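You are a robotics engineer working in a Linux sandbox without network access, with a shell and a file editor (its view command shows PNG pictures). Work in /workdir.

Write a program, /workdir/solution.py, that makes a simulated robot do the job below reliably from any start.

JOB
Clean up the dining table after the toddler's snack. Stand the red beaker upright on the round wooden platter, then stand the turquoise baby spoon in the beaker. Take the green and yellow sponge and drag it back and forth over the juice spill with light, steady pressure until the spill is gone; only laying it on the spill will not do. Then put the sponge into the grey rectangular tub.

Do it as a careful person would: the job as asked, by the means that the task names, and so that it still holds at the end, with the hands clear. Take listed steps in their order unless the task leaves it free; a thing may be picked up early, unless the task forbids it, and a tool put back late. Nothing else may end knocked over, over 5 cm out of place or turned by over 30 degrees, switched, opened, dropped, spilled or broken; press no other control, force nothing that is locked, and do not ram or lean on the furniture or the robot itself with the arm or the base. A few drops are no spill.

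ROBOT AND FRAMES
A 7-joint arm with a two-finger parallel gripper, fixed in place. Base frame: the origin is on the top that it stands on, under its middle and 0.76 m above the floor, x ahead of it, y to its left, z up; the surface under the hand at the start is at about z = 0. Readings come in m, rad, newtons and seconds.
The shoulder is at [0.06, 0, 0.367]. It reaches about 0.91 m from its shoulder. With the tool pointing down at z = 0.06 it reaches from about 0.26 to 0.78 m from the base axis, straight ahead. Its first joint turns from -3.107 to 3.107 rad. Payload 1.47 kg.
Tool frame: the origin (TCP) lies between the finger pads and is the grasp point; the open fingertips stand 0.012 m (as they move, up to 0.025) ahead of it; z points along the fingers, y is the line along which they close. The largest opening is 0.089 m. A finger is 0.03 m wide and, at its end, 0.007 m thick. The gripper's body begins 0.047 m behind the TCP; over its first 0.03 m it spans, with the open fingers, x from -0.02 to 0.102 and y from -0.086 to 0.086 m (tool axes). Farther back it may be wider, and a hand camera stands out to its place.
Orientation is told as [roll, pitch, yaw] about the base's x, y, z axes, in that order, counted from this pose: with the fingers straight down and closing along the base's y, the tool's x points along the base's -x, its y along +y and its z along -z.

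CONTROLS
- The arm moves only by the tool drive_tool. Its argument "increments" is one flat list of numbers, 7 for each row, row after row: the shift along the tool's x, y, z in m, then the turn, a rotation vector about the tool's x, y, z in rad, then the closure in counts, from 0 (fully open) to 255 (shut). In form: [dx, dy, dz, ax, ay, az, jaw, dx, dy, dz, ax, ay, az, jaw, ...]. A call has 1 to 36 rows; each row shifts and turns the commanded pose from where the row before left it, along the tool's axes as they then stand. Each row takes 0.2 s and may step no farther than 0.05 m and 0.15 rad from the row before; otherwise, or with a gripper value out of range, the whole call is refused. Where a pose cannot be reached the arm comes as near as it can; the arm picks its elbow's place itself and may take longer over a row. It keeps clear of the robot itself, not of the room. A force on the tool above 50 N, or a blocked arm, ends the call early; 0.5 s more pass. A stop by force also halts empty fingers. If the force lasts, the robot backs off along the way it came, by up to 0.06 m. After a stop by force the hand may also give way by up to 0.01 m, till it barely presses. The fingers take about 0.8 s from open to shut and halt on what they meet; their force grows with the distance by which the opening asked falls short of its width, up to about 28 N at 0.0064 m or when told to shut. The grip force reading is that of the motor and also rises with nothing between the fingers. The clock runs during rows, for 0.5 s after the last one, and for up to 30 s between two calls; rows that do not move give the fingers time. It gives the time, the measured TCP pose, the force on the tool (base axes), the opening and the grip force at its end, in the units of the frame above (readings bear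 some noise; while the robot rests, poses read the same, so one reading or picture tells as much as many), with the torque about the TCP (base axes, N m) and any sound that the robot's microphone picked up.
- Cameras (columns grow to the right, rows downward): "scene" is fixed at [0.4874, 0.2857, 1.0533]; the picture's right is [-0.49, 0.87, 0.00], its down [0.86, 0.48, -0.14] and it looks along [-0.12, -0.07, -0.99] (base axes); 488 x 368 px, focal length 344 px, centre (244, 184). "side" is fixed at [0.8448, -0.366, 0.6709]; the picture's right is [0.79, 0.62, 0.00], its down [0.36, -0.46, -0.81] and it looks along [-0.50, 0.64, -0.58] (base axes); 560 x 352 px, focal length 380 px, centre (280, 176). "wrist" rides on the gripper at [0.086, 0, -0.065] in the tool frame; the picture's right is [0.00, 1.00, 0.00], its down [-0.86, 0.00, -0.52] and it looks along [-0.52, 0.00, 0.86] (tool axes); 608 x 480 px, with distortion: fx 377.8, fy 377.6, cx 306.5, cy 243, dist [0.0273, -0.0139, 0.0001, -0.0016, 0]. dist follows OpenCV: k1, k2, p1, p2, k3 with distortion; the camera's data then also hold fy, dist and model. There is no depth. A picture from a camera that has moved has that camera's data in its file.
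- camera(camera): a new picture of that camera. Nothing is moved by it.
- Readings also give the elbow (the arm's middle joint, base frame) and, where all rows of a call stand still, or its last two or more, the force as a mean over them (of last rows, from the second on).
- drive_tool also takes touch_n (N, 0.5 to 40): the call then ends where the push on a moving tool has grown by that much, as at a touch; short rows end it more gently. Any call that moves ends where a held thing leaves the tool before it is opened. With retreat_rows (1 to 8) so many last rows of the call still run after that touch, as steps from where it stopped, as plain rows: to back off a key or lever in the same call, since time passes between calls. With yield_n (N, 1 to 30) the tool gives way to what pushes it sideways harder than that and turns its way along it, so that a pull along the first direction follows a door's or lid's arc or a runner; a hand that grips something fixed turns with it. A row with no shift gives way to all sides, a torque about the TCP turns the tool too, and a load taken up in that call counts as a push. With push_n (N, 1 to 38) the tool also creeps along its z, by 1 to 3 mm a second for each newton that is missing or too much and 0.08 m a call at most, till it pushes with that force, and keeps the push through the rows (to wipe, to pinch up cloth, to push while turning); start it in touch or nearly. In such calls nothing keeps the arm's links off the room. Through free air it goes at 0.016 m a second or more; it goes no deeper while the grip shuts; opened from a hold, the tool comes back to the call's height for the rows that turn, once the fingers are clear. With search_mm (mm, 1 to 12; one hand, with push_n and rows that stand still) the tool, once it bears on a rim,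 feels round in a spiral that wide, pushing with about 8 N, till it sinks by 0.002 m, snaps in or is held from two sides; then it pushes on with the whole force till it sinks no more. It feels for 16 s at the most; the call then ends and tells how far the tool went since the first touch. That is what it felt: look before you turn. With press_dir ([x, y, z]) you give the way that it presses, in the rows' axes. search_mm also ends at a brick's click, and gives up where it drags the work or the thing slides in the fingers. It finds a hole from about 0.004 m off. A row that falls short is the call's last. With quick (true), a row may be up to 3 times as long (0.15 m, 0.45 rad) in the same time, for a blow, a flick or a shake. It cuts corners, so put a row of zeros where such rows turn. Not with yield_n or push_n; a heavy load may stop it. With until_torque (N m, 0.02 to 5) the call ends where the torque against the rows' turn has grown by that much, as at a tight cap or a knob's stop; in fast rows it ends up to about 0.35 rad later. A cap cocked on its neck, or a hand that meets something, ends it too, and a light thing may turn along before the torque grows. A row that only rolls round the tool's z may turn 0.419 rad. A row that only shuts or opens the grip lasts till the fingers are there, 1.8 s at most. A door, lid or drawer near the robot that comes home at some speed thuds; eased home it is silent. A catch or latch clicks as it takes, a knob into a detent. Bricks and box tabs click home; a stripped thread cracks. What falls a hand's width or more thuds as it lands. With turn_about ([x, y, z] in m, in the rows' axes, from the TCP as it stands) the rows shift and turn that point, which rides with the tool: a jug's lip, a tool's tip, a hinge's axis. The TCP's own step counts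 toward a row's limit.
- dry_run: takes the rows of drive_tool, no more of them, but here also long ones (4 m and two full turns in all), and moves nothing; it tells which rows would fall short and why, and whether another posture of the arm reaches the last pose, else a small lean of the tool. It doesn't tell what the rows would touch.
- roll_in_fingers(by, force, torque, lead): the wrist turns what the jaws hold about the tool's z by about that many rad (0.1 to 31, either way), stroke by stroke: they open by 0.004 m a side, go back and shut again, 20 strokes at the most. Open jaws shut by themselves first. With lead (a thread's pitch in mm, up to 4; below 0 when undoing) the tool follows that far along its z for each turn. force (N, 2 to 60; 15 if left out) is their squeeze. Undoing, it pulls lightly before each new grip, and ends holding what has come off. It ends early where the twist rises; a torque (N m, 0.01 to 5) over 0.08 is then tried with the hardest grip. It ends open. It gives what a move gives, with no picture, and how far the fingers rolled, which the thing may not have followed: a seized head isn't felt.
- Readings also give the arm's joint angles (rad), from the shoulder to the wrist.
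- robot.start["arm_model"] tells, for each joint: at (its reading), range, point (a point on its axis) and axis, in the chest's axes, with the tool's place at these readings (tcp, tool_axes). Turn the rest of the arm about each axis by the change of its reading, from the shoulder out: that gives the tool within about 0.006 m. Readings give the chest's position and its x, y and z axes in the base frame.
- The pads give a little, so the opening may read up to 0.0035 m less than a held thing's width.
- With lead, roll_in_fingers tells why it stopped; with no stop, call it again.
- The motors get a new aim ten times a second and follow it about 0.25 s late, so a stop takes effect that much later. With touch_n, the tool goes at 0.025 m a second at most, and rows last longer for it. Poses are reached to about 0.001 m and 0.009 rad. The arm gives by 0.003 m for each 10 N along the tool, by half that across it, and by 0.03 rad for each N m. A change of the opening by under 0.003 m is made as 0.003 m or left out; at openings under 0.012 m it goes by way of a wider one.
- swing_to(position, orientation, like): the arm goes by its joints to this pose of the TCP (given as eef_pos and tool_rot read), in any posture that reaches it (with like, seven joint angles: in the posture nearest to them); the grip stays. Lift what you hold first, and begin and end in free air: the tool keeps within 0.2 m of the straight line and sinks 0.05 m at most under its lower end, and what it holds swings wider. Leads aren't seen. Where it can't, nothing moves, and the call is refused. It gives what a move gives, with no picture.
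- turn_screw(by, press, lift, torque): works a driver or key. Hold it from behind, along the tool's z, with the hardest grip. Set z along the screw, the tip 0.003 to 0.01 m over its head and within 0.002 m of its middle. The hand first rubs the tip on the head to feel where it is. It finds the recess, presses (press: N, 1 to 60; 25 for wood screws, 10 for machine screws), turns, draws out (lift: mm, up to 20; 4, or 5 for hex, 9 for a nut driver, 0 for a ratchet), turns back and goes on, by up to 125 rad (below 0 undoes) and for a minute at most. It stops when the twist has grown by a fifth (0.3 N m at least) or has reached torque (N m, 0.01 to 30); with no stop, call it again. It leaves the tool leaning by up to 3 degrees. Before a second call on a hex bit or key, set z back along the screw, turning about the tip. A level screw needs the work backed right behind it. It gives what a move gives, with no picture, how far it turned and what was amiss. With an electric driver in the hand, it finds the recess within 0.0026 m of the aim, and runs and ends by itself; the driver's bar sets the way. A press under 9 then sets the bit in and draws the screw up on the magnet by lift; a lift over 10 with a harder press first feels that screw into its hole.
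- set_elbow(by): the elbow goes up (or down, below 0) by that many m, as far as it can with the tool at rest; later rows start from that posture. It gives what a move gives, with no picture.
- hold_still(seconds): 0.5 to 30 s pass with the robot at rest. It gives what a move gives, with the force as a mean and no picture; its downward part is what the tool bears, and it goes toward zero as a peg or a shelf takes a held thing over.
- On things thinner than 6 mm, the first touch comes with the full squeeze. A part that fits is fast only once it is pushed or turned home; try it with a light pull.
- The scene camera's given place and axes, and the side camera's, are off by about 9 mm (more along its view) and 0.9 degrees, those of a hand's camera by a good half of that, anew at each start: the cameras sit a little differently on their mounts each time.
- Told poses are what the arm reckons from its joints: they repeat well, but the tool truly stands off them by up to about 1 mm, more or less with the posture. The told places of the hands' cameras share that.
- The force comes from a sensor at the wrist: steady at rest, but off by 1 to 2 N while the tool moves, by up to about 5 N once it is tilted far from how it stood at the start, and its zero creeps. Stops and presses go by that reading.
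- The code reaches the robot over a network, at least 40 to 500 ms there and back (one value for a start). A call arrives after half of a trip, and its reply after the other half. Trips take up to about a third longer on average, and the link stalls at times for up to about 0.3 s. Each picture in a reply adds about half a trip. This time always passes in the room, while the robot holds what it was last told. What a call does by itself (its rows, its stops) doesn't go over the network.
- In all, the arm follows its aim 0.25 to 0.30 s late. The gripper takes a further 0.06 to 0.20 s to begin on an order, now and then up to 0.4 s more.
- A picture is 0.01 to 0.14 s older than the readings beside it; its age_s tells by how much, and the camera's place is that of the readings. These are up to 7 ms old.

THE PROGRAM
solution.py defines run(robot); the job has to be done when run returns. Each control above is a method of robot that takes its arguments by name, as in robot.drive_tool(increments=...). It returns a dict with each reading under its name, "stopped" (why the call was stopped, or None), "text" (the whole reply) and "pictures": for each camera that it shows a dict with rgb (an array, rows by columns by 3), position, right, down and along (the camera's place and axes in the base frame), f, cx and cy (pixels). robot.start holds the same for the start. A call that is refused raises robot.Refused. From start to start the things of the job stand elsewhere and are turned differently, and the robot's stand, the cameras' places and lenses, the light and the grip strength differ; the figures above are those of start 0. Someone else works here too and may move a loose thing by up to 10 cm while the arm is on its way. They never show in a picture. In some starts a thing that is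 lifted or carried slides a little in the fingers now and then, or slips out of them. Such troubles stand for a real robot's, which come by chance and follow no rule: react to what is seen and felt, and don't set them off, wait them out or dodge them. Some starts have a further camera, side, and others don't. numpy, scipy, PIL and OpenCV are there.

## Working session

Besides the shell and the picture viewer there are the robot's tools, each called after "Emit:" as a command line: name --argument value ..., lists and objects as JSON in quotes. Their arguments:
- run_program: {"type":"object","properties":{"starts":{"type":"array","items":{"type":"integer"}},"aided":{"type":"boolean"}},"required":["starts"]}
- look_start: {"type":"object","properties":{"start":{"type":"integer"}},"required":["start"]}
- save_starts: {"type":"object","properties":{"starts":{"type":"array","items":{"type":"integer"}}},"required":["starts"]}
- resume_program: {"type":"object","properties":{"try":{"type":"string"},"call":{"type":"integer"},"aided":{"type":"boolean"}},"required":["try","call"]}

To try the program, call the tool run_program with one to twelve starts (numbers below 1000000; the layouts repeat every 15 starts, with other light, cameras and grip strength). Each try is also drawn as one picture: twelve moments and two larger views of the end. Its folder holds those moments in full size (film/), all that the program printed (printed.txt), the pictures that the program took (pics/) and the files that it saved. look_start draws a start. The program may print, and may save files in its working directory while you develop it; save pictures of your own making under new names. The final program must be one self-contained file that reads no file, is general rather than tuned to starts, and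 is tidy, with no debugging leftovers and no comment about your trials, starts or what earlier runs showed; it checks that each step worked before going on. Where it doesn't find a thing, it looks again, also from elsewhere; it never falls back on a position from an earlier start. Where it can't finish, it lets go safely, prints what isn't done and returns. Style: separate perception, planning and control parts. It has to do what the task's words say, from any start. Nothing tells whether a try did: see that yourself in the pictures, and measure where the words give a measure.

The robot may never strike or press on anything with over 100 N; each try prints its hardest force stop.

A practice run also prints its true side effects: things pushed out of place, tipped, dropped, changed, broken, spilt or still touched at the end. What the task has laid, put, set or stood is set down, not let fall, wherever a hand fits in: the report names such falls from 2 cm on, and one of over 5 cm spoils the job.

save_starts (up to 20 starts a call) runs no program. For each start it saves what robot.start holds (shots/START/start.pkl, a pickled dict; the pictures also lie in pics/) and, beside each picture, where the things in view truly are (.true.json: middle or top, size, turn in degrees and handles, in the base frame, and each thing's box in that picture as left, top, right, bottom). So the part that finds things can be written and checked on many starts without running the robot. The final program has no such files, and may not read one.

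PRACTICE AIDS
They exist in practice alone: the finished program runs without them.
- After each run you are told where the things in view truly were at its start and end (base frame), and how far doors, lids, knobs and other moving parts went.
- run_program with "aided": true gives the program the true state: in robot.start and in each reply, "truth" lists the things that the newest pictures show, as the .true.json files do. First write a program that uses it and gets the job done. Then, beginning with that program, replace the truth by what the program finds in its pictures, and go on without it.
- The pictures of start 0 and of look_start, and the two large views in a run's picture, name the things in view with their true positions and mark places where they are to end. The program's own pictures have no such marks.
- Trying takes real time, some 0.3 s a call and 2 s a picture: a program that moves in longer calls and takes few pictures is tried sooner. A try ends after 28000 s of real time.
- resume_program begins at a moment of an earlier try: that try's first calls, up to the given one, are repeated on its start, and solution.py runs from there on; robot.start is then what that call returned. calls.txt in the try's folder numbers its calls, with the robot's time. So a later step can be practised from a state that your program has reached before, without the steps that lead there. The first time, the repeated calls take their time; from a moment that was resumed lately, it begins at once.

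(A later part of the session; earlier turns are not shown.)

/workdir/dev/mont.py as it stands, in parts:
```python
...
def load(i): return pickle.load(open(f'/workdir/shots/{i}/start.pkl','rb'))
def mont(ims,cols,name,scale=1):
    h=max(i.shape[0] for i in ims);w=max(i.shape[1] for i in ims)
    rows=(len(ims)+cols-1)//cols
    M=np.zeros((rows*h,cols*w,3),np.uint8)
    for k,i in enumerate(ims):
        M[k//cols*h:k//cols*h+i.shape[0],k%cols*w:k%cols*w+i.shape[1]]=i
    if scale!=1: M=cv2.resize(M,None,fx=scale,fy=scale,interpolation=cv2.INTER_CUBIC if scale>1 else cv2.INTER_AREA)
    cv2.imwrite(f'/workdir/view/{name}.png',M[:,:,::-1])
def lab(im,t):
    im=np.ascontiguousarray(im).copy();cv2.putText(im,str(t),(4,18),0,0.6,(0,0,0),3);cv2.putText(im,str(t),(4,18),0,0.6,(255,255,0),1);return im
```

```bash
cd /workdir && ls && wc parts/*.py dev/*.py
```

```text
dev
parts
pics
runs
shots
solution.py
start0
view
  117   366  3552 parts/00_head.py
  163   943  7842 parts/10_view.py
  175   814  7201 parts/20_find.py
   14    40   760 dev/common.py
   17    42   750 dev/g.py
   54   188  2642 dev/lib0.py
   12    38   728 dev/mont.py
  455  2123 18595 dev/sol.py
    7    20   260 dev/t_cal.py
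   18    91  1351 dev/t_col.py
   32   104  2029 dev/t_find.py
    5    20   292 dev/v.py
    4    13   271 dev/v2.py
 1073  4802 46273 total
```

```bash
cd /workdir && cat parts/00_head.py parts/10_view.py
```

```text
"""Clears the table after a snack: beaker onto the platter, spoon into the beaker,
spill wiped up with the sponge, sponge into the tub.

The parts are geometry, perception, planning, control and the job that joins them.
Lengths are in m and angles in rad, in the base frame unless said otherwise.
"""
import itertools
from dataclasses import dataclass
from functools import cached_property

import cv2
import numpy as np
from scipy import ndimage
from scipy.optimize import least_squares, minimize
from scipy.spatial.transform import Rotation

# ======================================================================================
# Geometry
# ======================================================================================

UP = np.array([0.0, 0.0, 1.0])
FINGERS_DOWN = np.diag([-1.0, 1.0, -1.0])
ARM_AXIS = np.array([0.06, 0.0, 0.0])

BEAKER_HEIGHT, BEAKER_FOOT_RADIUS, BEAKER_RIM_RADIUS = 0.085, 0.024, 0.0335
BEAKER_FLOOR = 0.004
PLATTER_RADIUS, PLATTER_HEIGHT, PLATTER_FLOOR = 0.13, 0.02, 0.006
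SPOON_LENGTH, SPOON_THICKNESS = 0.15, 0.006
SPONGE_SIZE = np.array([0.090, 0.061, 0.032])
TUB_SIZE = np.array([0.16, 0.10, 0.09])
TUB_WALL = 0.003
FULL_OPENING, FINGER_HALF_WIDTH = 0.0889, 0.015


def wrap(angle):
    return (angle + np.pi) % (2 * np.pi) - np.pi


def turn(vector):
    return Rotation.from_rotvec(vector).as_matrix()


def turn_vector(matrix):
    return Rotation.from_matrix(matrix).as_rotvec()


def level(azimuth):
    return np.array([np.cos(azimuth), np.sin(azimuth), 0.0])


def azimuth_of(vector):
    return float(np.arctan2(vector[1], vector[0]))


def bearing_of(point):
    return azimuth_of(point - ARM_AXIS)


def plan_distance(a, b):
    return float(np.hypot(a[0] - b[0], a[1] - b[1]))


def at_height(point, z):
    return np.array([point[0], point[1], z], float)


def ring(radius, z, count=36):
    angles = np.arange(count) * 2 * np.pi / count
    return np.c_[radius * np.cos(angles), radius * np.sin(angles), np.full(count, z)]


def lattice(*axes):
    return np.array(list(itertools.product(*axes)), float)


def hand_rotation(heading, pitch=0.0):
    """Fingers down, hand camera towards `heading`, fingers swung that way by `pitch`."""
    return turn(UP * (heading - np.pi)) @ FINGERS_DOWN @ turn([0.0, pitch, 0.0])


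def finger_reach(width):
    """How far the fingertips stand ahead of the TCP at this opening."""
    return float(np.interp(width, [0.0, 0.014, 0.034, 0.06, 0.075, 0.089],
                           [0.0246, 0.0254, 0.0249, 0.0212, 0.0173, 0.0124]))


@dataclass
class Pose:
    position: np.ndarray
    rotation: np.ndarray

    def __matmul__(self, other):
        return Pose(self.apply(other.position), self.rotation @ other.rotation)

    def apply(self, points):
        return np.asarray(points, float) @ self.rotation.T + self.position

    def inverse(self):
        return Pose(-self.rotation.T @ self.position, self.rotation.T)

    def shifted(self, offset):
        return Pose(self.position + offset, self.rotation)

    def gap(self, other):
        """The distance and the angle to another pose."""
        return (float(np.linalg.norm(other.position - self.position)),
                float(np.linalg.norm(turn_vector(self.rotation.T @ other.rotation))))

    def towards(self, other, share):
        rotation = self.rotation @ turn(share * turn_vector(self.rotation.T @ other.rotation))
        return Pose(self.position + share * (other.position - self.position), rotation)

    @property
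    def heading(self):
        return azimuth_of(self.rotation[:, 0])


# ======================================================================================
# Perception: cameras
# ======================================================================================

class Grid:
    """A square, level raster onto which pictures are redrawn as if seen from above."""

    def __init__(self, centre, half, step):
        offsets = np.arange(-round(half / step), round(half / step) + 1) * step
        x, y = np.meshgrid(offsets, offsets)
        self.points = np.dstack([x, y, np.zeros_like(x)]) + centre
        self.step = step

    def point(self, column, row):
        return self.points[0, 0] + self.step * np.array([column, row, 0.0])


class View:
    """A picture with its camera's geometry; for the hand camera also the tool's state."""

    def __init__(self, picture, mount=np.zeros(6), tool=None, width=None):
        self.rgb = np.ascontiguousarray(picture["rgb"], np.uint8)
        self.focal = np.array([picture["f"], picture.get("fy", picture["f"])], float)
        self.middle = np.array([picture["cx"], picture["cy"]], float) - 0.5
        self.lens = np.array(picture.get("dist", np.zeros(5)), float)
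        axes = np.column_stack([picture[name] for name in ("right", "down", "along")])
        self.told = Pose(np.array(picture["position"], float), turn(turn_vector(axes)))
        self.tool, self.width = tool, width
        self.remount(mount)

    def remount(self, mount):
        """Corrects the told place by a shift and a turn in the camera's own axes."""
        self.pose = self.told @ Pose(mount[:3], turn(mount[3:]))

    def _distort(self, flat):
        k1, k2, p1, p2, k3 = self.lens
        x, y = flat[..., 0], flat[..., 1]
        r2 = np.minimum(x * x + y * y, 2.0)
        radial = 1 + r2 * (k1 + r2 * (k2 + r2 * k3))
        return np.stack([x * radial + 2 * p1 * x * y + p2 * (r2 + 2 * x * x),
                         y * radial + 2 * p2 * x * y + p1 * (r2 + 2 * y * y)], axis=-1)

    def project(self, points):
        local = self.pose.inverse().apply(points)
        flat = np.clip(local[..., :2] / np.maximum(local[..., 2:], 1e-3), -5.0, 5.0)
        return self._distort(flat) * self.focal + self.middle

    def cast(self, pixels, z):
        """Where the rays through these pixels meet the level plane at height z."""
        seen = (np.asarray(pixels, float) - self.middle) / self.focal
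        flat = seen
        for _ in range(4):
            flat = flat + seen - self._distort(flat)
        rays = np.concatenate([flat, np.ones_like(flat[..., :1])], -1) @ self.pose.rotation.T
        drop = self.pose.position[2] - z
        return self.pose.position + rays * drop / np.maximum(-rays[..., 2:], 1e-3)

    def redraw(self, image, grid):
        pixels = self.project(grid.points).astype(np.float32)
        return cv2.remap(image.astype(np.float32), pixels, None, cv2.INTER_LINEAR)

    def outline(self, points):
        """The mask of the convex hull of these points in the picture."""
        mask = np.zeros(self.rgb.shape[:2], np.uint8)
        hull = cv2.convexHull(np.round(self.project(points)).astype(np.int32))
        return cv2.fillConvexPoly(mask, hull, 1) > 0

    def clear_area(self, margin=0.002):
        """The pixels that are neither at the picture's border nor behind a finger."""
        clear = np.zeros(self.rgb.shape[:2], bool)
        clear[3:-3, 3:-3] = True
        if self.tool is None:
            return clear
        tip, inner = finger_reach(self.width) + margin, self.width / 2 - margin
        across = (-FINGER_HALF_WIDTH - margin, FINGER_HALF_WIDTH + margin)
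        sections = ((0.008, 0.0), (0.015, 0.014), (0.024, 0.034))
        for side, (thickness, back) in itertools.product((-1, 1), sections):
            outer = inner + thickness + 2 * margin
            block = lattice(across, (side * inner, side * outer), (tip - back, -0.05))
            clear &= ~self.outline(self.tool.apply(block))
        return clear

    @cached_property
    def grey(self):
        return self.rgb.mean(axis=2, dtype=np.float32)

    @cached_property
    def tones(self):
        """Log red/green, log green/blue and brightness, relative to the cloth's white."""
        rgb = cv2.GaussianBlur(self.rgb.astype(np.float32), (0, 0), 0.7)
        pale = rgb[rgb.min(axis=2) >= 0.72 * rgb.max(axis=2)]
        pale = pale if len(pale) > 500 else rgb.reshape(-1, 3)
        shade = pale.sum(axis=1)
        low, high = np.percentile(shade, [70, 90])
        white = np.median(pale[(shade >= low) & (shade <= high)], axis=0)
        red, green, blue = np.moveaxis(rgb / np.maximum(white, 1.0) + 0.04, 2, 0)
        return np.log(red / green), np.log(green / blue), (red + green + blue) / 3

    @property
    def aim(self):
        """The spot of the table in the upper middle of the picture."""
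        return self.cast(self.middle * [1.0, 0.75], 0.0)


def best_match(image, patch):
    """The column and row at which the patch fits the image best, and how well."""
    scores = cv2.matchTemplate(image, patch, cv2.TM_CCOEFF_NORMED)
    row, column = np.unravel_index(np.argmax(scores), scores.shape)
    if not (0 < row < scores.shape[0] - 1 and 0 < column < scores.shape[1] - 1):
        return np.array([column, row], float), 0.0
    lines = (scores[row, column - 1:column + 2], scores[row - 1:row + 2, column])
    fine = [(a - c) / (2 * min(a - 2 * b + c, -1e-6)) for a, b, c in lines]
    return np.array([column, row]) + fine, float(scores[row, column])


def match_table_pattern(first, second):
    """Pairs of pixels that show the same spot of the tablecloth in two views."""
    grid = Grid((first.aim + second.aim) / 2, 0.22, 0.001)
    maps, valid = [], []
    for view in (first, second):
        seen = view.redraw(view.clear_area(0.012), grid) > 0.99
        shade = view.redraw(np.log(view.grey + 10), grid)
        valid.append(ndimage.minimum_filter(seen, 15))
        maps.append((shade - cv2.GaussianBlur(shade, (0, 0), 5)) * valid[-1])
    place, _ = best_match(maps[1][50:-50, 50:-50], maps[0][90:-90, 90:-90])
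    right, down = np.round(place - 40).astype(int)
    half, wide = 18, 24
    pairs = []
    for row, column in itertools.product(range(70, len(maps[0]) - 70, 20), repeat=2):
        here = np.s_[row - half:row + half + 1, column - half:column + half + 1]
        there = np.s_[row + down - wide:row + down + wide + 1,
                      column + right - wide:column + right + wide + 1]
        if not (valid[0][here].all() and valid[1][there].all()) or maps[0][here].std() < 0.08:
            continue
        place, score = best_match(maps[1][there], maps[0][here])
        if score > 0.85:
            moved = place - (wide - half) + (column + right, row + down)
            pairs.append((first.project(grid.point(column, row)),
                          second.project(grid.point(*moved))))
    return np.array(pairs).reshape(-1, 2, 2)


def calibrate_hand_camera(views):
    """The mounting error under which all views show the flat tablecloth alike, or None."""
    spread = np.array([0.008] * 3 + [0.012] * 3)
    mount = np.zeros(6)

    def misfit(candidate, matches):
        for view in views:
            view.remount(candidate)
        gaps = [a.cast(pairs[:, 0], 0.0) - b.cast(pairs[:, 1], 0.0) for a, b, pairs in matches]
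        return np.r_[np.vstack(gaps)[:, :2].ravel() / 0.001, candidate / spread]

    for loss in ("soft_l1", "cauchy"):
        matches = [(a, b, match_table_pattern(a, b)) for a, b in itertools.combinations(views, 2)
                   if plan_distance(a.aim, b.aim) < 0.25]
        if sum(len(pairs) > 10 for _, _, pairs in matches) < 3:
            return None
        mount = least_squares(misfit, mount, args=(matches,), x_scale=spread, loss=loss).x
        error = np.median(np.abs(misfit(mount, matches)))
    return mount if error < 0.6 else None
```

```bash
cd /workdir && cat parts/20_find.py dev/common.py dev/t_find.py dev/mont.py dev/v.py dev/v2.py
```

```text
# ======================================================================================
# Perception: things
# ======================================================================================

DIRECTIONS = ring(1.0, 0.0, 48)[:, :2]


def red_mask(view):
    red, yellow, _ = view.tones
    return (red > 0.35) & (red - yellow > 0.25)


def turquoise_mask(view):
    red, yellow, _ = view.tones
    return (red < -0.2) & (yellow < -0.42 * red) & (yellow > 0.3 * red)


def sponge_mask(view):
    red, yellow, _ = view.tones
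    return (yellow > 0.12) & (yellow - red > 0.36) & (yellow > -0.42 * red) & (red < 0.25 * yellow)


def amber_mask(view, strength=0.42):
    red, yellow, _ = view.tones
    return (red + yellow > strength) & (red > 0.35 * yellow) & (red < 1.4 * yellow)


def rounded_box(size, corner, edge):
    half = np.asarray(size) / 2
    centres = lattice(*[(corner - h, h - corner) for h in half[:2]], [0.0])
    rings = [ring(radius, side * z, 12) for side in (-1, 1)
             for radius, z in ((corner, half[2] - edge), (corner - edge, half[2]))]
    return (centres[:, None] + np.vstack(rings)).reshape(-1, 3)


@dataclass(eq=False)
class Kind:
    """What a thing looks like, and the ways in which it can rest on a level surface."""
    name: str
    hull: np.ndarray
    mask: object
    rests: dict

    def resting(self, rest, x, y, heading, floor=0.0):
        rotation = turn(UP * heading) @ turn(self.rests[rest])
        return Pose(np.array([x, y, floor - (self.hull @ rotation[2]).min()]), rotation)


FLAT = {"flat": np.zeros(3)}
BEAKER_TAPER = np.arctan((BEAKER_RIM_RADIUS - BEAKER_FOOT_RADIUS) / BEAKER_HEIGHT)
BEAKER = Kind("beaker",
              np.vstack([ring(BEAKER_FOOT_RADIUS, -BEAKER_HEIGHT / 2),
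                         ring(BEAKER_RIM_RADIUS, BEAKER_HEIGHT / 2)]),
              red_mask, {**FLAT, "on its side": np.array([0.0, np.pi / 2 - BEAKER_TAPER, 0.0])})
PLATTER = Kind("platter",
               np.vstack([ring(0.08, -PLATTER_HEIGHT / 2), ring(PLATTER_RADIUS, PLATTER_HEIGHT / 2, 72)]),
               amber_mask, FLAT)
SPOON = Kind("spoon",
             np.vstack([lattice([-SPOON_LENGTH / 2], (-0.0068, 0.0068), (-0.003, 0.002)),
                        ring(1.0, 0.001) * [0.021, 0.012, 1.0] + [SPOON_LENGTH / 2 - 0.021, 0, 0]]),
             turquoise_mask, FLAT)
SPONGE = Kind("sponge", rounded_box(SPONGE_SIZE, 0.007, 0.003), sponge_mask,
              {**FLAT, "on its side": np.array([np.pi / 2, 0.0, 0.0]),
               "on its end": np.array([0.0, np.pi / 2, 0.0])})
TUB = Kind("tub", lattice(*[(-h, h) for h in TUB_SIZE / 2]), None, FLAT)


@dataclass
class Sighting:
    kind: Kind
    pose: Pose
    rest: str = "flat"
    score: float = 1.0

    @property
    def position(self):
        return self.pose.position

    @property
    def points(self):
        return self.pose.apply(self.kind.hull)


class Silhouette:
    """A patch of colour, told by how far it extends in each direction of the picture."""

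    def __init__(self, view, pixels):
        self.view, self.pixels = view, pixels
        self.extent = (pixels @ DIRECTIONS.T).max(axis=0) + 0.5

    @cached_property
    def clear(self):
        return self.view.clear_area()

    def hidden(self, points):
        """The directions in which the outline of this shape can't be seen."""
        pixels = self.view.project(points)
        outermost = pixels[(pixels @ DIRECTIONS.T).argmax(axis=0)]
        return ~ndimage.map_coordinates(self.clear, outermost.T[::-1], order=0)

    def misfit(self, points, hidden):
        excess = (self.view.project(points) @ DIRECTIONS.T).max(axis=0) - self.extent
        return np.where(hidden, np.minimum(excess, 0.0), excess)

    def overlap(self, points):
        """How well patch and shape cover each other, from 0 to 1."""
        whole = self.view.outline(points)
        seen = cv2.fillConvexPoly(np.zeros(whole.shape, np.uint8), cv2.convexHull(self.pixels), 1) > 0
        either = ((whole | seen) & self.clear).sum()
        return float((whole & seen & self.clear).sum() / max(either, 1))


def silhouettes(view, mask, least=12):
    mask = cv2.morphologyEx(mask.astype(np.uint8), cv2.MORPH_CLOSE, np.ones((3, 3), np.uint8))
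    contours, _ = cv2.findContours(mask, cv2.RETR_EXTERNAL, cv2.CHAIN_APPROX_NONE)
    contours = sorted(contours, key=cv2.contourArea, reverse=True)
    return [Silhouette(view, contour[:, 0]) for contour in contours
            if cv2.contourArea(contour) >= least]


def patches_of(kind, view):
    """The patches of a thing's colour, without the specks of the cloth's pattern."""
    size = 5 if kind is PLATTER else 1 if kind is SPOON and view.tool is None else 3
    kernel = cv2.getStructuringElement(cv2.MORPH_ELLIPSE, (size, size))
    return silhouettes(view, cv2.morphologyEx(kind.mask(view).astype(np.uint8), cv2.MORPH_OPEN, kernel))


def fit_shape(hull, patches, pose_of, guess, spread):
    """The parameters of `pose_of` under which the hull has the patches' outlines."""
    guess, spread = np.array(guess, float), np.array(spread, float)

    def misfit(values, hidden):
        points = pose_of(values).apply(hull)
        parts = [patch.misfit(points, unseen) / 1.5 for patch, unseen in zip(patches, hidden)]
        return np.concatenate(parts + [(values - guess) / spread])

    values = guess
    for loss in ("soft_l1", "cauchy"):
        hidden = [patch.hidden(pose_of(values).apply(hull)) for patch in patches]
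        result = least_squares(misfit, values, args=(hidden,), x_scale=spread, loss=loss,
                               max_nfev=25, ftol=1e-3)
        values = result.x
    return values, result.cost


def within_reach(point):
    return 0.1 < plan_distance(point, ARM_AXIS) < 0.97


def find_coloured(kind, view, floor=0.0):
    """Everything in the view that looks like this kind of thing, best first."""
    length = np.ptp(kind.hull, axis=0).max()
    found = []
    for patch in patches_of(kind, view)[:10]:
        spots = view.cast(patch.pixels, floor + np.ptp(kind.hull[:, 2]) / 2)
        (x, y), sides, degrees = cv2.minAreaRect(spots[:, :2].astype(np.float32))
        if not (0.4 * length < max(sides) < 2.2 * length and within_reach((x, y))):
            continue
        along = np.radians(degrees) + (np.pi / 2 if sides[1] > sides[0] else 0.0)
        fits = []
        for rest in kind.rests:
            is_round = rest == "flat" and kind in (BEAKER, PLATTER)
            turns = (0.0,) if is_round else (0.0, np.pi / 2 if kind is SPONGE else np.pi)
            for heading in along + np.array(turns):
                values, cost = fit_shape(kind.hull, [patch], lambda v: kind.resting(rest, *v, floor),
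                                         [x, y, heading], [0.1, 0.1, 2.0])
                doubt = cost if rest == "flat" else 1.3 * cost + 4.0
                fits.append((doubt, rest, kind.resting(rest, *values, floor)))
        _, rest, pose = min(fits, key=lambda fit: fit[0])
        points = pose.apply(kind.hull)
        score = patch.overlap(points) * min(1.0, 1.3 - patch.hidden(points).mean())
        found.append(Sighting(kind, pose, rest, score))
    return sorted(found, key=lambda sighting: -sighting.score)


import sys,glob,pickle,json,time;sys.path.insert(0,'/workdir/dev')
from mont import *
src=''.join(open(f).read() for f in sorted(glob.glob('/workdir/parts/*.py')))
open('/workdir/dev/sol.py','w').write(src)
from sol import *
import sol
def toolpose(st): return Pose(np.array(st['eef_pos']),Rotation.from_euler('xyz',st['tool_rot']).as_matrix()@FINGERS_DOWN)
def lv(f,mount=np.zeros(6)):
    D=pickle.load(open(f,'rb'))
    if 'wrist' in f: v=View(D['pic'],mount,toolpose(D['state']),D['state']['width'])
    else: v=View(D['pic'])
    v.T=D['truth']; v.name=f.split('/')[-2][9:]+' '+f.split('/')[-1][:-4]; return v
RUNS=sorted(glob.glob('/workdir/runs/007_*'),key=lambda s:int(s.split('start')[1]))
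np.set_printoptions(precision=1,suppress=True,linewidth=200)
from common import *
M=pickle.load(open('/workdir/dev/mounts.pkl','rb'))
TN={'beaker':'red beaker','platter':'wooden platter','spoon':'baby spoon','sponge':'sponge','tub':'sink caddy'}
def err(s,T):
    t=T[TN[s.kind.name]]; e=(s.position-t['centre'])[:2]*1000
    if s.kind is SPONGE:
        c=np.array(t['corners'])[:,:2]; d=max((c[2]-c[1],c[1]-c[0]),key=np.linalg.norm); a=np.degrees(wrap(2*(s.pose.heading-azimuth_of(d)))/2)
    elif s.kind is SPOON: a=np.degrees(wrap(s.pose.heading-np.radians(t['yaw'])))
    elif s.kind is TUB: a=np.degrees(wrap(2*(s.pose.heading-np.radians(t['yaw'])))/2)
    else: a=0
    return np.hypot(*e),a
if __name__=='__main__':
  for k,ns in ((BEAKER,['c1','c3']),(PLATTER,['pl']),(SPOON,['s0','w0']),(SPONGE,['p0','p1'])):
    for n in ns:
        o=[];t=time.time()
        for r in RUNS:
            v=lv(f'{r}/{n}_wrist.pkl',M[r]); f=find_coloured(k,v)
            o.append('-' if not f else '%.1f/%.0f/%.2f%s'%(*err(f[0],v.T),f[0].score,'' if f[0].rest=='flat' else 'S'))
        print(k.name,n,*o,'%.2fs'%((time.time()-t)/12))
  def dims(k,ns,shape,d0):
    out=[]
    for r in RUNS:
        V=[lv(f'{r}/{n}_wrist.pkl',M[r]) for n in ns]; f=find_coloured(k,V[0])
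        if not f or f[0].score<.9: continue
        s=f[0]; P=[patches_of(k,v)[0] for v in V]
        g=lambda x:np.concatenate([p.misfit(Pose(np.r_[x[:2],s.position[2]],turn(UP*x[2])).apply(shape(x[3:])),p.hidden(s.points)) for p in P])
        out.append(least_squares(g,np.r_[s.position[:2],s.pose.heading,d0],loss='soft_l1',x_scale=.01).x[3:])
    print(k.name,np.median(out,0)*1000,np.std(out,0)*1000)
  dims(BEAKER,['c0','c1','c2','c3'],lambda d:np.vstack([ring(d[0],-.0425),ring(d[1],.0425)]),[.024,.033])
  dims(PLATTER,['pl'],lambda d:ring(d[0],.01,72),[.13])
  dims(SPONGE,['p0','p1'],lambda d:rounded_box([d[0],d[1],.032],d[2],d[3]),[.09,.06,.007,.003])
  dims(SPOON,['s0','w0'],lambda d:np.vstack([lattice([-d[0]/2],(-d[1],d[1]),(-.003,.002)),ring(1,.001)*[d[2],d[3],1]+[d[0]/2-d[2],0,0]]),[.15,.0068,.021,.012])
import pickle,cv2,numpy as np,sys,json
def load(i): return pickle.load(open(f'/workdir/shots/{i}/start.pkl','rb'))
def mont(ims,cols,name,scale=1):
    h=max(i.shape[0] for i in ims);w=max(i.shape[1] for i in ims)
    rows=(len(ims)+cols-1)//cols
    M=np.zeros((rows*h,cols*w,3),np.uint8)
    for k,i in enumerate(ims):
        M[k//cols*h:k//cols*h+i.shape[0],k%cols*w:k%cols*w+i.shape[1]]=i
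    if scale!=1: M=cv2.resize(M,None,fx=scale,fy=scale,interpolation=cv2.INTER_CUBIC if scale>1 else cv2.INTER_AREA)
    cv2.imwrite(f'/workdir/view/{name}.png',M[:,:,::-1])
def lab(im,t):
    im=np.ascontiguousarray(im).copy();cv2.putText(im,str(t),(4,18),0,0.6,(0,0,0),3);cv2.putText(im,str(t),(4,18),0,0.6,(255,255,0),1);return im
import sys;sys.path.insert(0,'/workdir/dev')
from mont import *
run,cols,scale=sys.argv[1],int(sys.argv[2]),float(sys.argv[3])
L=lambda n:lab(pickle.load(open(f'/workdir/runs/{run}/{n if "_" in n else n+"_wrist"}.pkl','rb'))['pic']['rgb'],n)
mont([L(n) for n in sys.argv[4:]],cols,'a',scale)
import sys,glob;sys.path.insert(0,'/workdir/dev')
from mont import *
fs=sorted(glob.glob('/workdir/runs/'+sys.argv[1]))
mont([lab(pickle.load(open(f,'rb'))['pic']['rgb'],f.split('/')[-2][9:]+' '+f.split('/')[-1][:2]) for f in fs],int(sys.argv[2]),'a',float(sys.argv[3]))
```

```bash
cd /workdir && cat dev/lib0.py && cat runs/007_start0/solution.py | tail -90; cat dev/t_cal.py
```

```text
import numpy as np, pickle, time
from scipy.spatial.transform import Rotation as Rot
R0=np.diag([-1.,1,-1])
def Rof(rpy): return Rot.from_euler('xyz',rpy).as_matrix()@R0
def rpy_of(R): return Rot.from_matrix(R@R0).as_euler('xyz')
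def Rz(a): return Rot.from_rotvec([0,0,a]).as_matrix()
def Ry(a): return Rot.from_rotvec([0,a,0]).as_matrix()
def Rx(a): return Rot.from_rotvec([a,0,0]).as_matrix()
def down(yaw,pitch=0,roll=0): return Rz(yaw)@R0@Ry(pitch)@Rx(roll)
class A:
    def __init__(s,robot):
        s.r=robot; s.last=robot.start; s.jaw=0; s.T={}; s.n=0; s.upd(robot.start)
    def upd(s,r):
        if 'eef_pos' in r: s.last=r
        t=r.get('truth')
        if t:
            for x in (t['things'] if isinstance(t,dict) else t): s.T[x['name']]=x
        return r
    @property
    def p(s): return np.array(s.last['eef_pos'])
    @property
    def R(s): return Rof(s.last['tool_rot'])
    def rows(s,way,step=0.04,astep=0.13,jaw=None):
        p,R=s.p,s.R; out=[]
        jaw=s.jaw if jaw is None else jaw
        for p1,R1 in way:
            p1=np.array(p1,float); rv=Rot.from_matrix(R.T@R1).as_rotvec()
            n=max(1,int(np.ceil(max(np.linalg.norm(p1-p)/step,np.linalg.norm(rv)/astep))))
            d=(p1-p)/n; dR=Rot.from_rotvec(rv/n).as_matrix()
            for i in range(n):
                out.append([*(R.T@d),*(rv/n),jaw]); R=R@dR
            p=p1
        return out
    def drive(s,rows,tag='',**k):
        for i in range(0,len(rows),36):
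            r=s.upd(s.r.drive_tool(increments=[float(x) for row in rows[i:i+36] for x in row],**k))
            s.show(tag,r)
            if r['stopped']: break
        return r
    def show(s,tag,r):
        print(tag,'t',r['t'],'p',r['eef_pos'],'rot',r['tool_rot'],'F',r['contact_force'],'w',r['width'],'ff',r['finger_force'],(r['stopped'] or '')[:40],[v[:110] for k,v in r.items() if k.startswith('out of')] or '')
    def go(s,p,R=None,step=0.04,tag='go',**k):
        return s.drive(s.rows([(p,s.R if R is None else R)],step),tag,**k)
    def grip(s,j,n=1):
        s.jaw=j; return s.drive([[0]*6+[j]]*n,'grip%d'%j)
    def pic(s,cam,name=None):
        r=s.upd(s.r.camera(camera=cam)); P=r['pictures'][cam]
        pickle.dump({'pic':P,'state':{k:v for k,v in s.last.items() if k!='pictures'},'truth':dict(s.T)},open('%s_%s.pkl'%(name or s.n,cam),'wb')); s.n+=1
        return P
def bearing(p): return np.arctan2(p[1],p[0]-0.06)
def look_pose(target,yaw,dist,pitch=0.0):
    R=down(yaw,pitch); cam=np.array([0.086,0,-0.065]); al=np.array([-0.40,0,0.916])
    return np.array(target)-R@(cam+al*dist),R
def jaw_of(w): return int(round(np.clip((0.0889-w)/0.00035,0,255)))
import numpy as np, pickle, time
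from scipy.spatial.transform import Rotation as Rot
R0=np.diag([-1.,1,-1])
def Rof(rpy): return Rot.from_euler('xyz',rpy).as_matrix()@R0
def rpy_of(R): return Rot.from_matrix(R@R0).as_euler('xyz')
def Rz(a): return Rot.from_rotvec([0,0,a]).as_matrix()
def Ry(a): return Rot.from_rotvec([0,a,0]).as_matrix()
def Rx(a): return Rot.from_rotvec([a,0,0]).as_matrix()
def down(yaw,pitch=0,roll=0): return Rz(yaw)@R0@Ry(pitch)@Rx(roll)
class A:
    def __init__(s,robot):
        s.r=robot; s.last=robot.start; s.jaw=0; s.T={}; s.n=0; s.upd(robot.start)
    def upd(s,r):
        if 'eef_pos' in r: s.last=r
        t=r.get('truth')
        if t:
            for x in (t['things'] if isinstance(t,dict) else t): s.T[x['name']]=x
        return r
    @property
    def p(s): return np.array(s.last['eef_pos'])
    @property
    def R(s): return Rof(s.last['tool_rot'])
    def rows(s,way,step=0.04,astep=0.13,jaw=None):
        p,R=s.p,s.R; out=[]
        jaw=s.jaw if jaw is None else jaw
        for p1,R1 in way:
            p1=np.array(p1,float); rv=Rot.from_matrix(R.T@R1).as_rotvec()
            n=max(1,int(np.ceil(max(np.linalg.norm(p1-p)/step,np.linalg.norm(rv)/astep))))
            d=(p1-p)/n; dR=Rot.from_rotvec(rv/n).as_matrix()
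            for i in range(n):
                out.append([*(R.T@d),*(rv/n),jaw]); R=R@dR
            p=p1
        return out
    def drive(s,rows,tag='',**k):
        for i in range(0,len(rows),36):
            r=s.upd(s.r.drive_tool(increments=[float(x) for row in rows[i:i+36] for x in row],**k))
            s.show(tag,r)
            if r['stopped']: break
        return r
    def show(s,tag,r):
        print(tag,'t',r['t'],'p',r['eef_pos'],'rot',r['tool_rot'],'F',r['contact_force'],'w',r['width'],'ff',r['finger_force'],(r['stopped'] or '')[:40],[v[:110] for k,v in r.items() if k.startswith('out of')] or '')
    def go(s,p,R=None,step=0.04,tag='go',**k):
        return s.drive(s.rows([(p,s.R if R is None else R)],step),tag,**k)
    def grip(s,j,n=1):
        s.jaw=j; return s.drive([[0]*6+[j]]*n,'grip%d'%j)
    def pic(s,cam,name=None):
        r=s.upd(s.r.camera(camera=cam)); P=r['pictures'][cam]
        pickle.dump({'pic':P,'state':{k:v for k,v in s.last.items() if k!='pictures'},'truth':dict(s.T)},open('%s_%s.pkl'%(name or s.n,cam),'wb')); s.n+=1
        return P
def bearing(p): return np.arctan2(p[1],p[0]-0.06)
def look_pose(target,yaw,dist,pitch=0.0):
    R=down(yaw,pitch); cam=np.array([0.086,0,-0.065]); al=np.array([-0.40,0,0.916])
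    return np.array(target)-R@(cam+al*dist),R
def jaw_of(w): return int(round(np.clip((0.0889-w)/0.00035,0,255)))
def wrap(a): return (a+np.pi)%(2*np.pi)-np.pi
def ori(h,pitch=0): return down(h-np.pi,pitch)
def split(p,R,near=0):
    b=bearing(p); z=R[:,2]; ax=np.cross([0,0,-1.],z); n=np.linalg.norm(ax)
    lean=ax/max(n,1e-9)*np.arctan2(n,-z[2]); x=Rot.from_rotvec(-lean).apply(R[:,0])
    return np.r_[b,np.hypot(p[0]-.06,p[1]),p[2],near+wrap(np.arctan2(x[1],x[0])-b-near),Rz(-b)@lean]
def join(v):
    b,r,z,tw=v[:4]
    return np.array([.06+r*np.cos(b),r*np.sin(b),z]),Rot.from_rotvec(Rz(b)@v[4:]).as_matrix()@ori(b+tw)
def run(robot):
    a=A(robot); T=a.T; a.show=lambda *x:None
    cmd=[a.p,a.R]; errs=[]
    def go(p,R):
        u=split(*cmd,-a.last['joint angles'][6]); v=split(p,R)
        way=[join(u+(v-u)*t) for t in np.linspace(0,1,7)[1:]]
        keep=a.last; a.last={'eef_pos':cmd[0],'tool_rot':rpy_of(cmd[1])}; rows=a.rows(way); a.last=keep
        r=a.drive(rows); cmd[:]=p,R
        e=np.linalg.norm(a.p-p); errs.append((round(e*1000,1),round(Rot.from_matrix(a.R.T@R).magnitude()*1000)))
        if r['stopped'] or any(k.startswith('out of') for k in r): print('SHORT',p,r['text'][-330:-110]); cmd[:]=a.p,a.R
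    def look(name,t,z,tw,pitch,d):
        t=np.array([t[0],t[1],z]); go(*look_pose(t,bearing(t)+tw-np.pi,d,pitch)); a.pic('wrist',name)
    a.pic('scene','a')
    b,pl,sp,m,t=[np.array(T[k]['centre']) for k in ('red beaker','wooden platter','baby spoon','sponge','sink caddy')]
    ya=np.radians(T['baby spoon']['yaw']); s=np.array([np.cos(ya),np.sin(ya),0]); q=sp-0.13*s; n=np.array([s[1],-s[0],0])
    look('c0',b,0,-0.7,0.1,0.34); look('c1',b,0,0.0,0.3,0.36); look('c2',b,0,0.7,0.1,0.34); look('c3',b,0,0.0,0.0,0.27)
    look('pl',pl,0,0.0,0.15,0.38); a.pic('scene','b')
    look('p0',m,0,0.0,-0.15,0.33); look('p1',m,0,0.6,-0.15,0.27)
    look('s0',sp,0,wrap(ya-bearing(sp)),0.3,0.28)
    look('w0',q,0,0.0,0.35,0.30)
    look('t0',t,0.09,wrap(ya-np.pi/2-bearing(t)),0.6,0.25); look('t1',t,0.09,wrap(ya-np.pi/2-bearing(t)),0.42,0.19)
    print(' '.join('%s/%s'%e for e in errs), a.last['joint angles'])
from common import *
M={}
for r in RUNS:
    V=[lv(f) for f in sorted(glob.glob(r+'/*_wrist.pkl'))]
    t=time.time(); m=calibrate_hand_camera(V); dt=time.time()-t; M[r]=m
    print(r[-7:],m*1000,'%.1fs'%dt)
pickle.dump(M,open('/workdir/dev/mounts.pkl','wb'))
```

```bash
cd /workdir && python -c "
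import sys;sys.path.insert(0,'dev')
from mont import *
mont([lab(load(i)['pictures']['scene']['rgb'],i) for i in range(15)],4,'a')
s=load(0);print(s.keys());print(s['arm_model']);print(s['joint angles'])
print(open('shots/0/pics/000_scene.true.json').read())
"
```

```text
dict_keys(['stopped', 'text', 't', 'eef_pos', 'tool_rot', 'contact_force', 'ft_torque', 'width', 'finger_force', 'joint angles', 'elbow', 'chest position', 'chest axes', 'pictures', 'arm_model'])
{'at': [1.22819, -0.6833, -0.67387, 2.35742, -0.41382, 1.36904, -2.37993], 'range': [[-3.05433, 3.05433], [-2.02458, 2.05949], [-3.05433, 3.05433], [-0.05236, 3.15905], [-3.05433, 3.05433], [-1.65806, 3.10669], [-3.05433, 3.05433]], 'point': [[0.06, 0.0, 0.0], [0.06, 0.0, 0.0], [-0.0022, -0.1742, 0.2273], [0.0394, -0.1553, 0.2532], [0.314, 0.0636, 0.2539], [0.314, 0.0636, 0.2539], [0.369, 0.116, 0.1569]], 'axis': [[0.0, 0.0, 1.0], [-0.9419, 0.336, 0.0], [-0.2121, -0.5946, 0.7755], [-0.5734, 0.7183, 0.3939], [0.709, 0.6761, -0.2007], [-0.6901, 0.7237, 0.0], [-0.0002, -0.0001, -1.0]], 'slides': [False, False, False, False, False, False, False], 'tcp': [0.369, 0.116, 0.0071], 'tool_axes': [[-1.0, 0.0001, 0.0002], [0.0001, 1.0, -0.0001], [-0.0002, -0.0001, -1.0]]}
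[1.229, -0.682, -0.674, 2.358, -0.414, 1.368, -2.381]
{"time_s": 0.0, "things": [{"name": "red beaker", "centre": [0.234, 0.365, 0.043], "size": [0.068, 0.065, 0.085], "yaw": 134.0, "tilt": 0, "foot_top_z": [0.0, 0.085], "box": [303, 157, 330, 182]}, {"name": "wooden platter", "centre": [0.51, 0.075, 0.01], "size": [0.26, 0.26, 0.02], "yaw": 134.0, "tilt": 0, "foot_top_z": [0.0, 0.02], "box": [141, 162, 228, 248]}, {"name": "baby spoon", "centre": [0.35, 0.461, 0.003], "size": [0.15, 0.024, 0.006], "yaw": 134.0, "tilt": 0, "foot_top_z": [0.0, 0.007], "box": [298, 213, 346, 230]}, {"name": "sponge", "centre": [0.192, 0.194, 0.016], "corners": [[0.182, 0.141, 0.003], [0.237, 0.164, 0.003], [0.202, 0.246, 0.017], [0.147, 0.223, 0.003]], "top_z": 0.032, "box": [254, 121, 287, 147]}, {"name": "sink caddy", "centre": [0.535, 0.513, 0.045], "size": [0.16, 0.1, 0.09], "yaw": 134.0, "tilt": 0, "foot_top_z": [0.0, 0.09], "box": [279, 263, 347, 316]}]}
```

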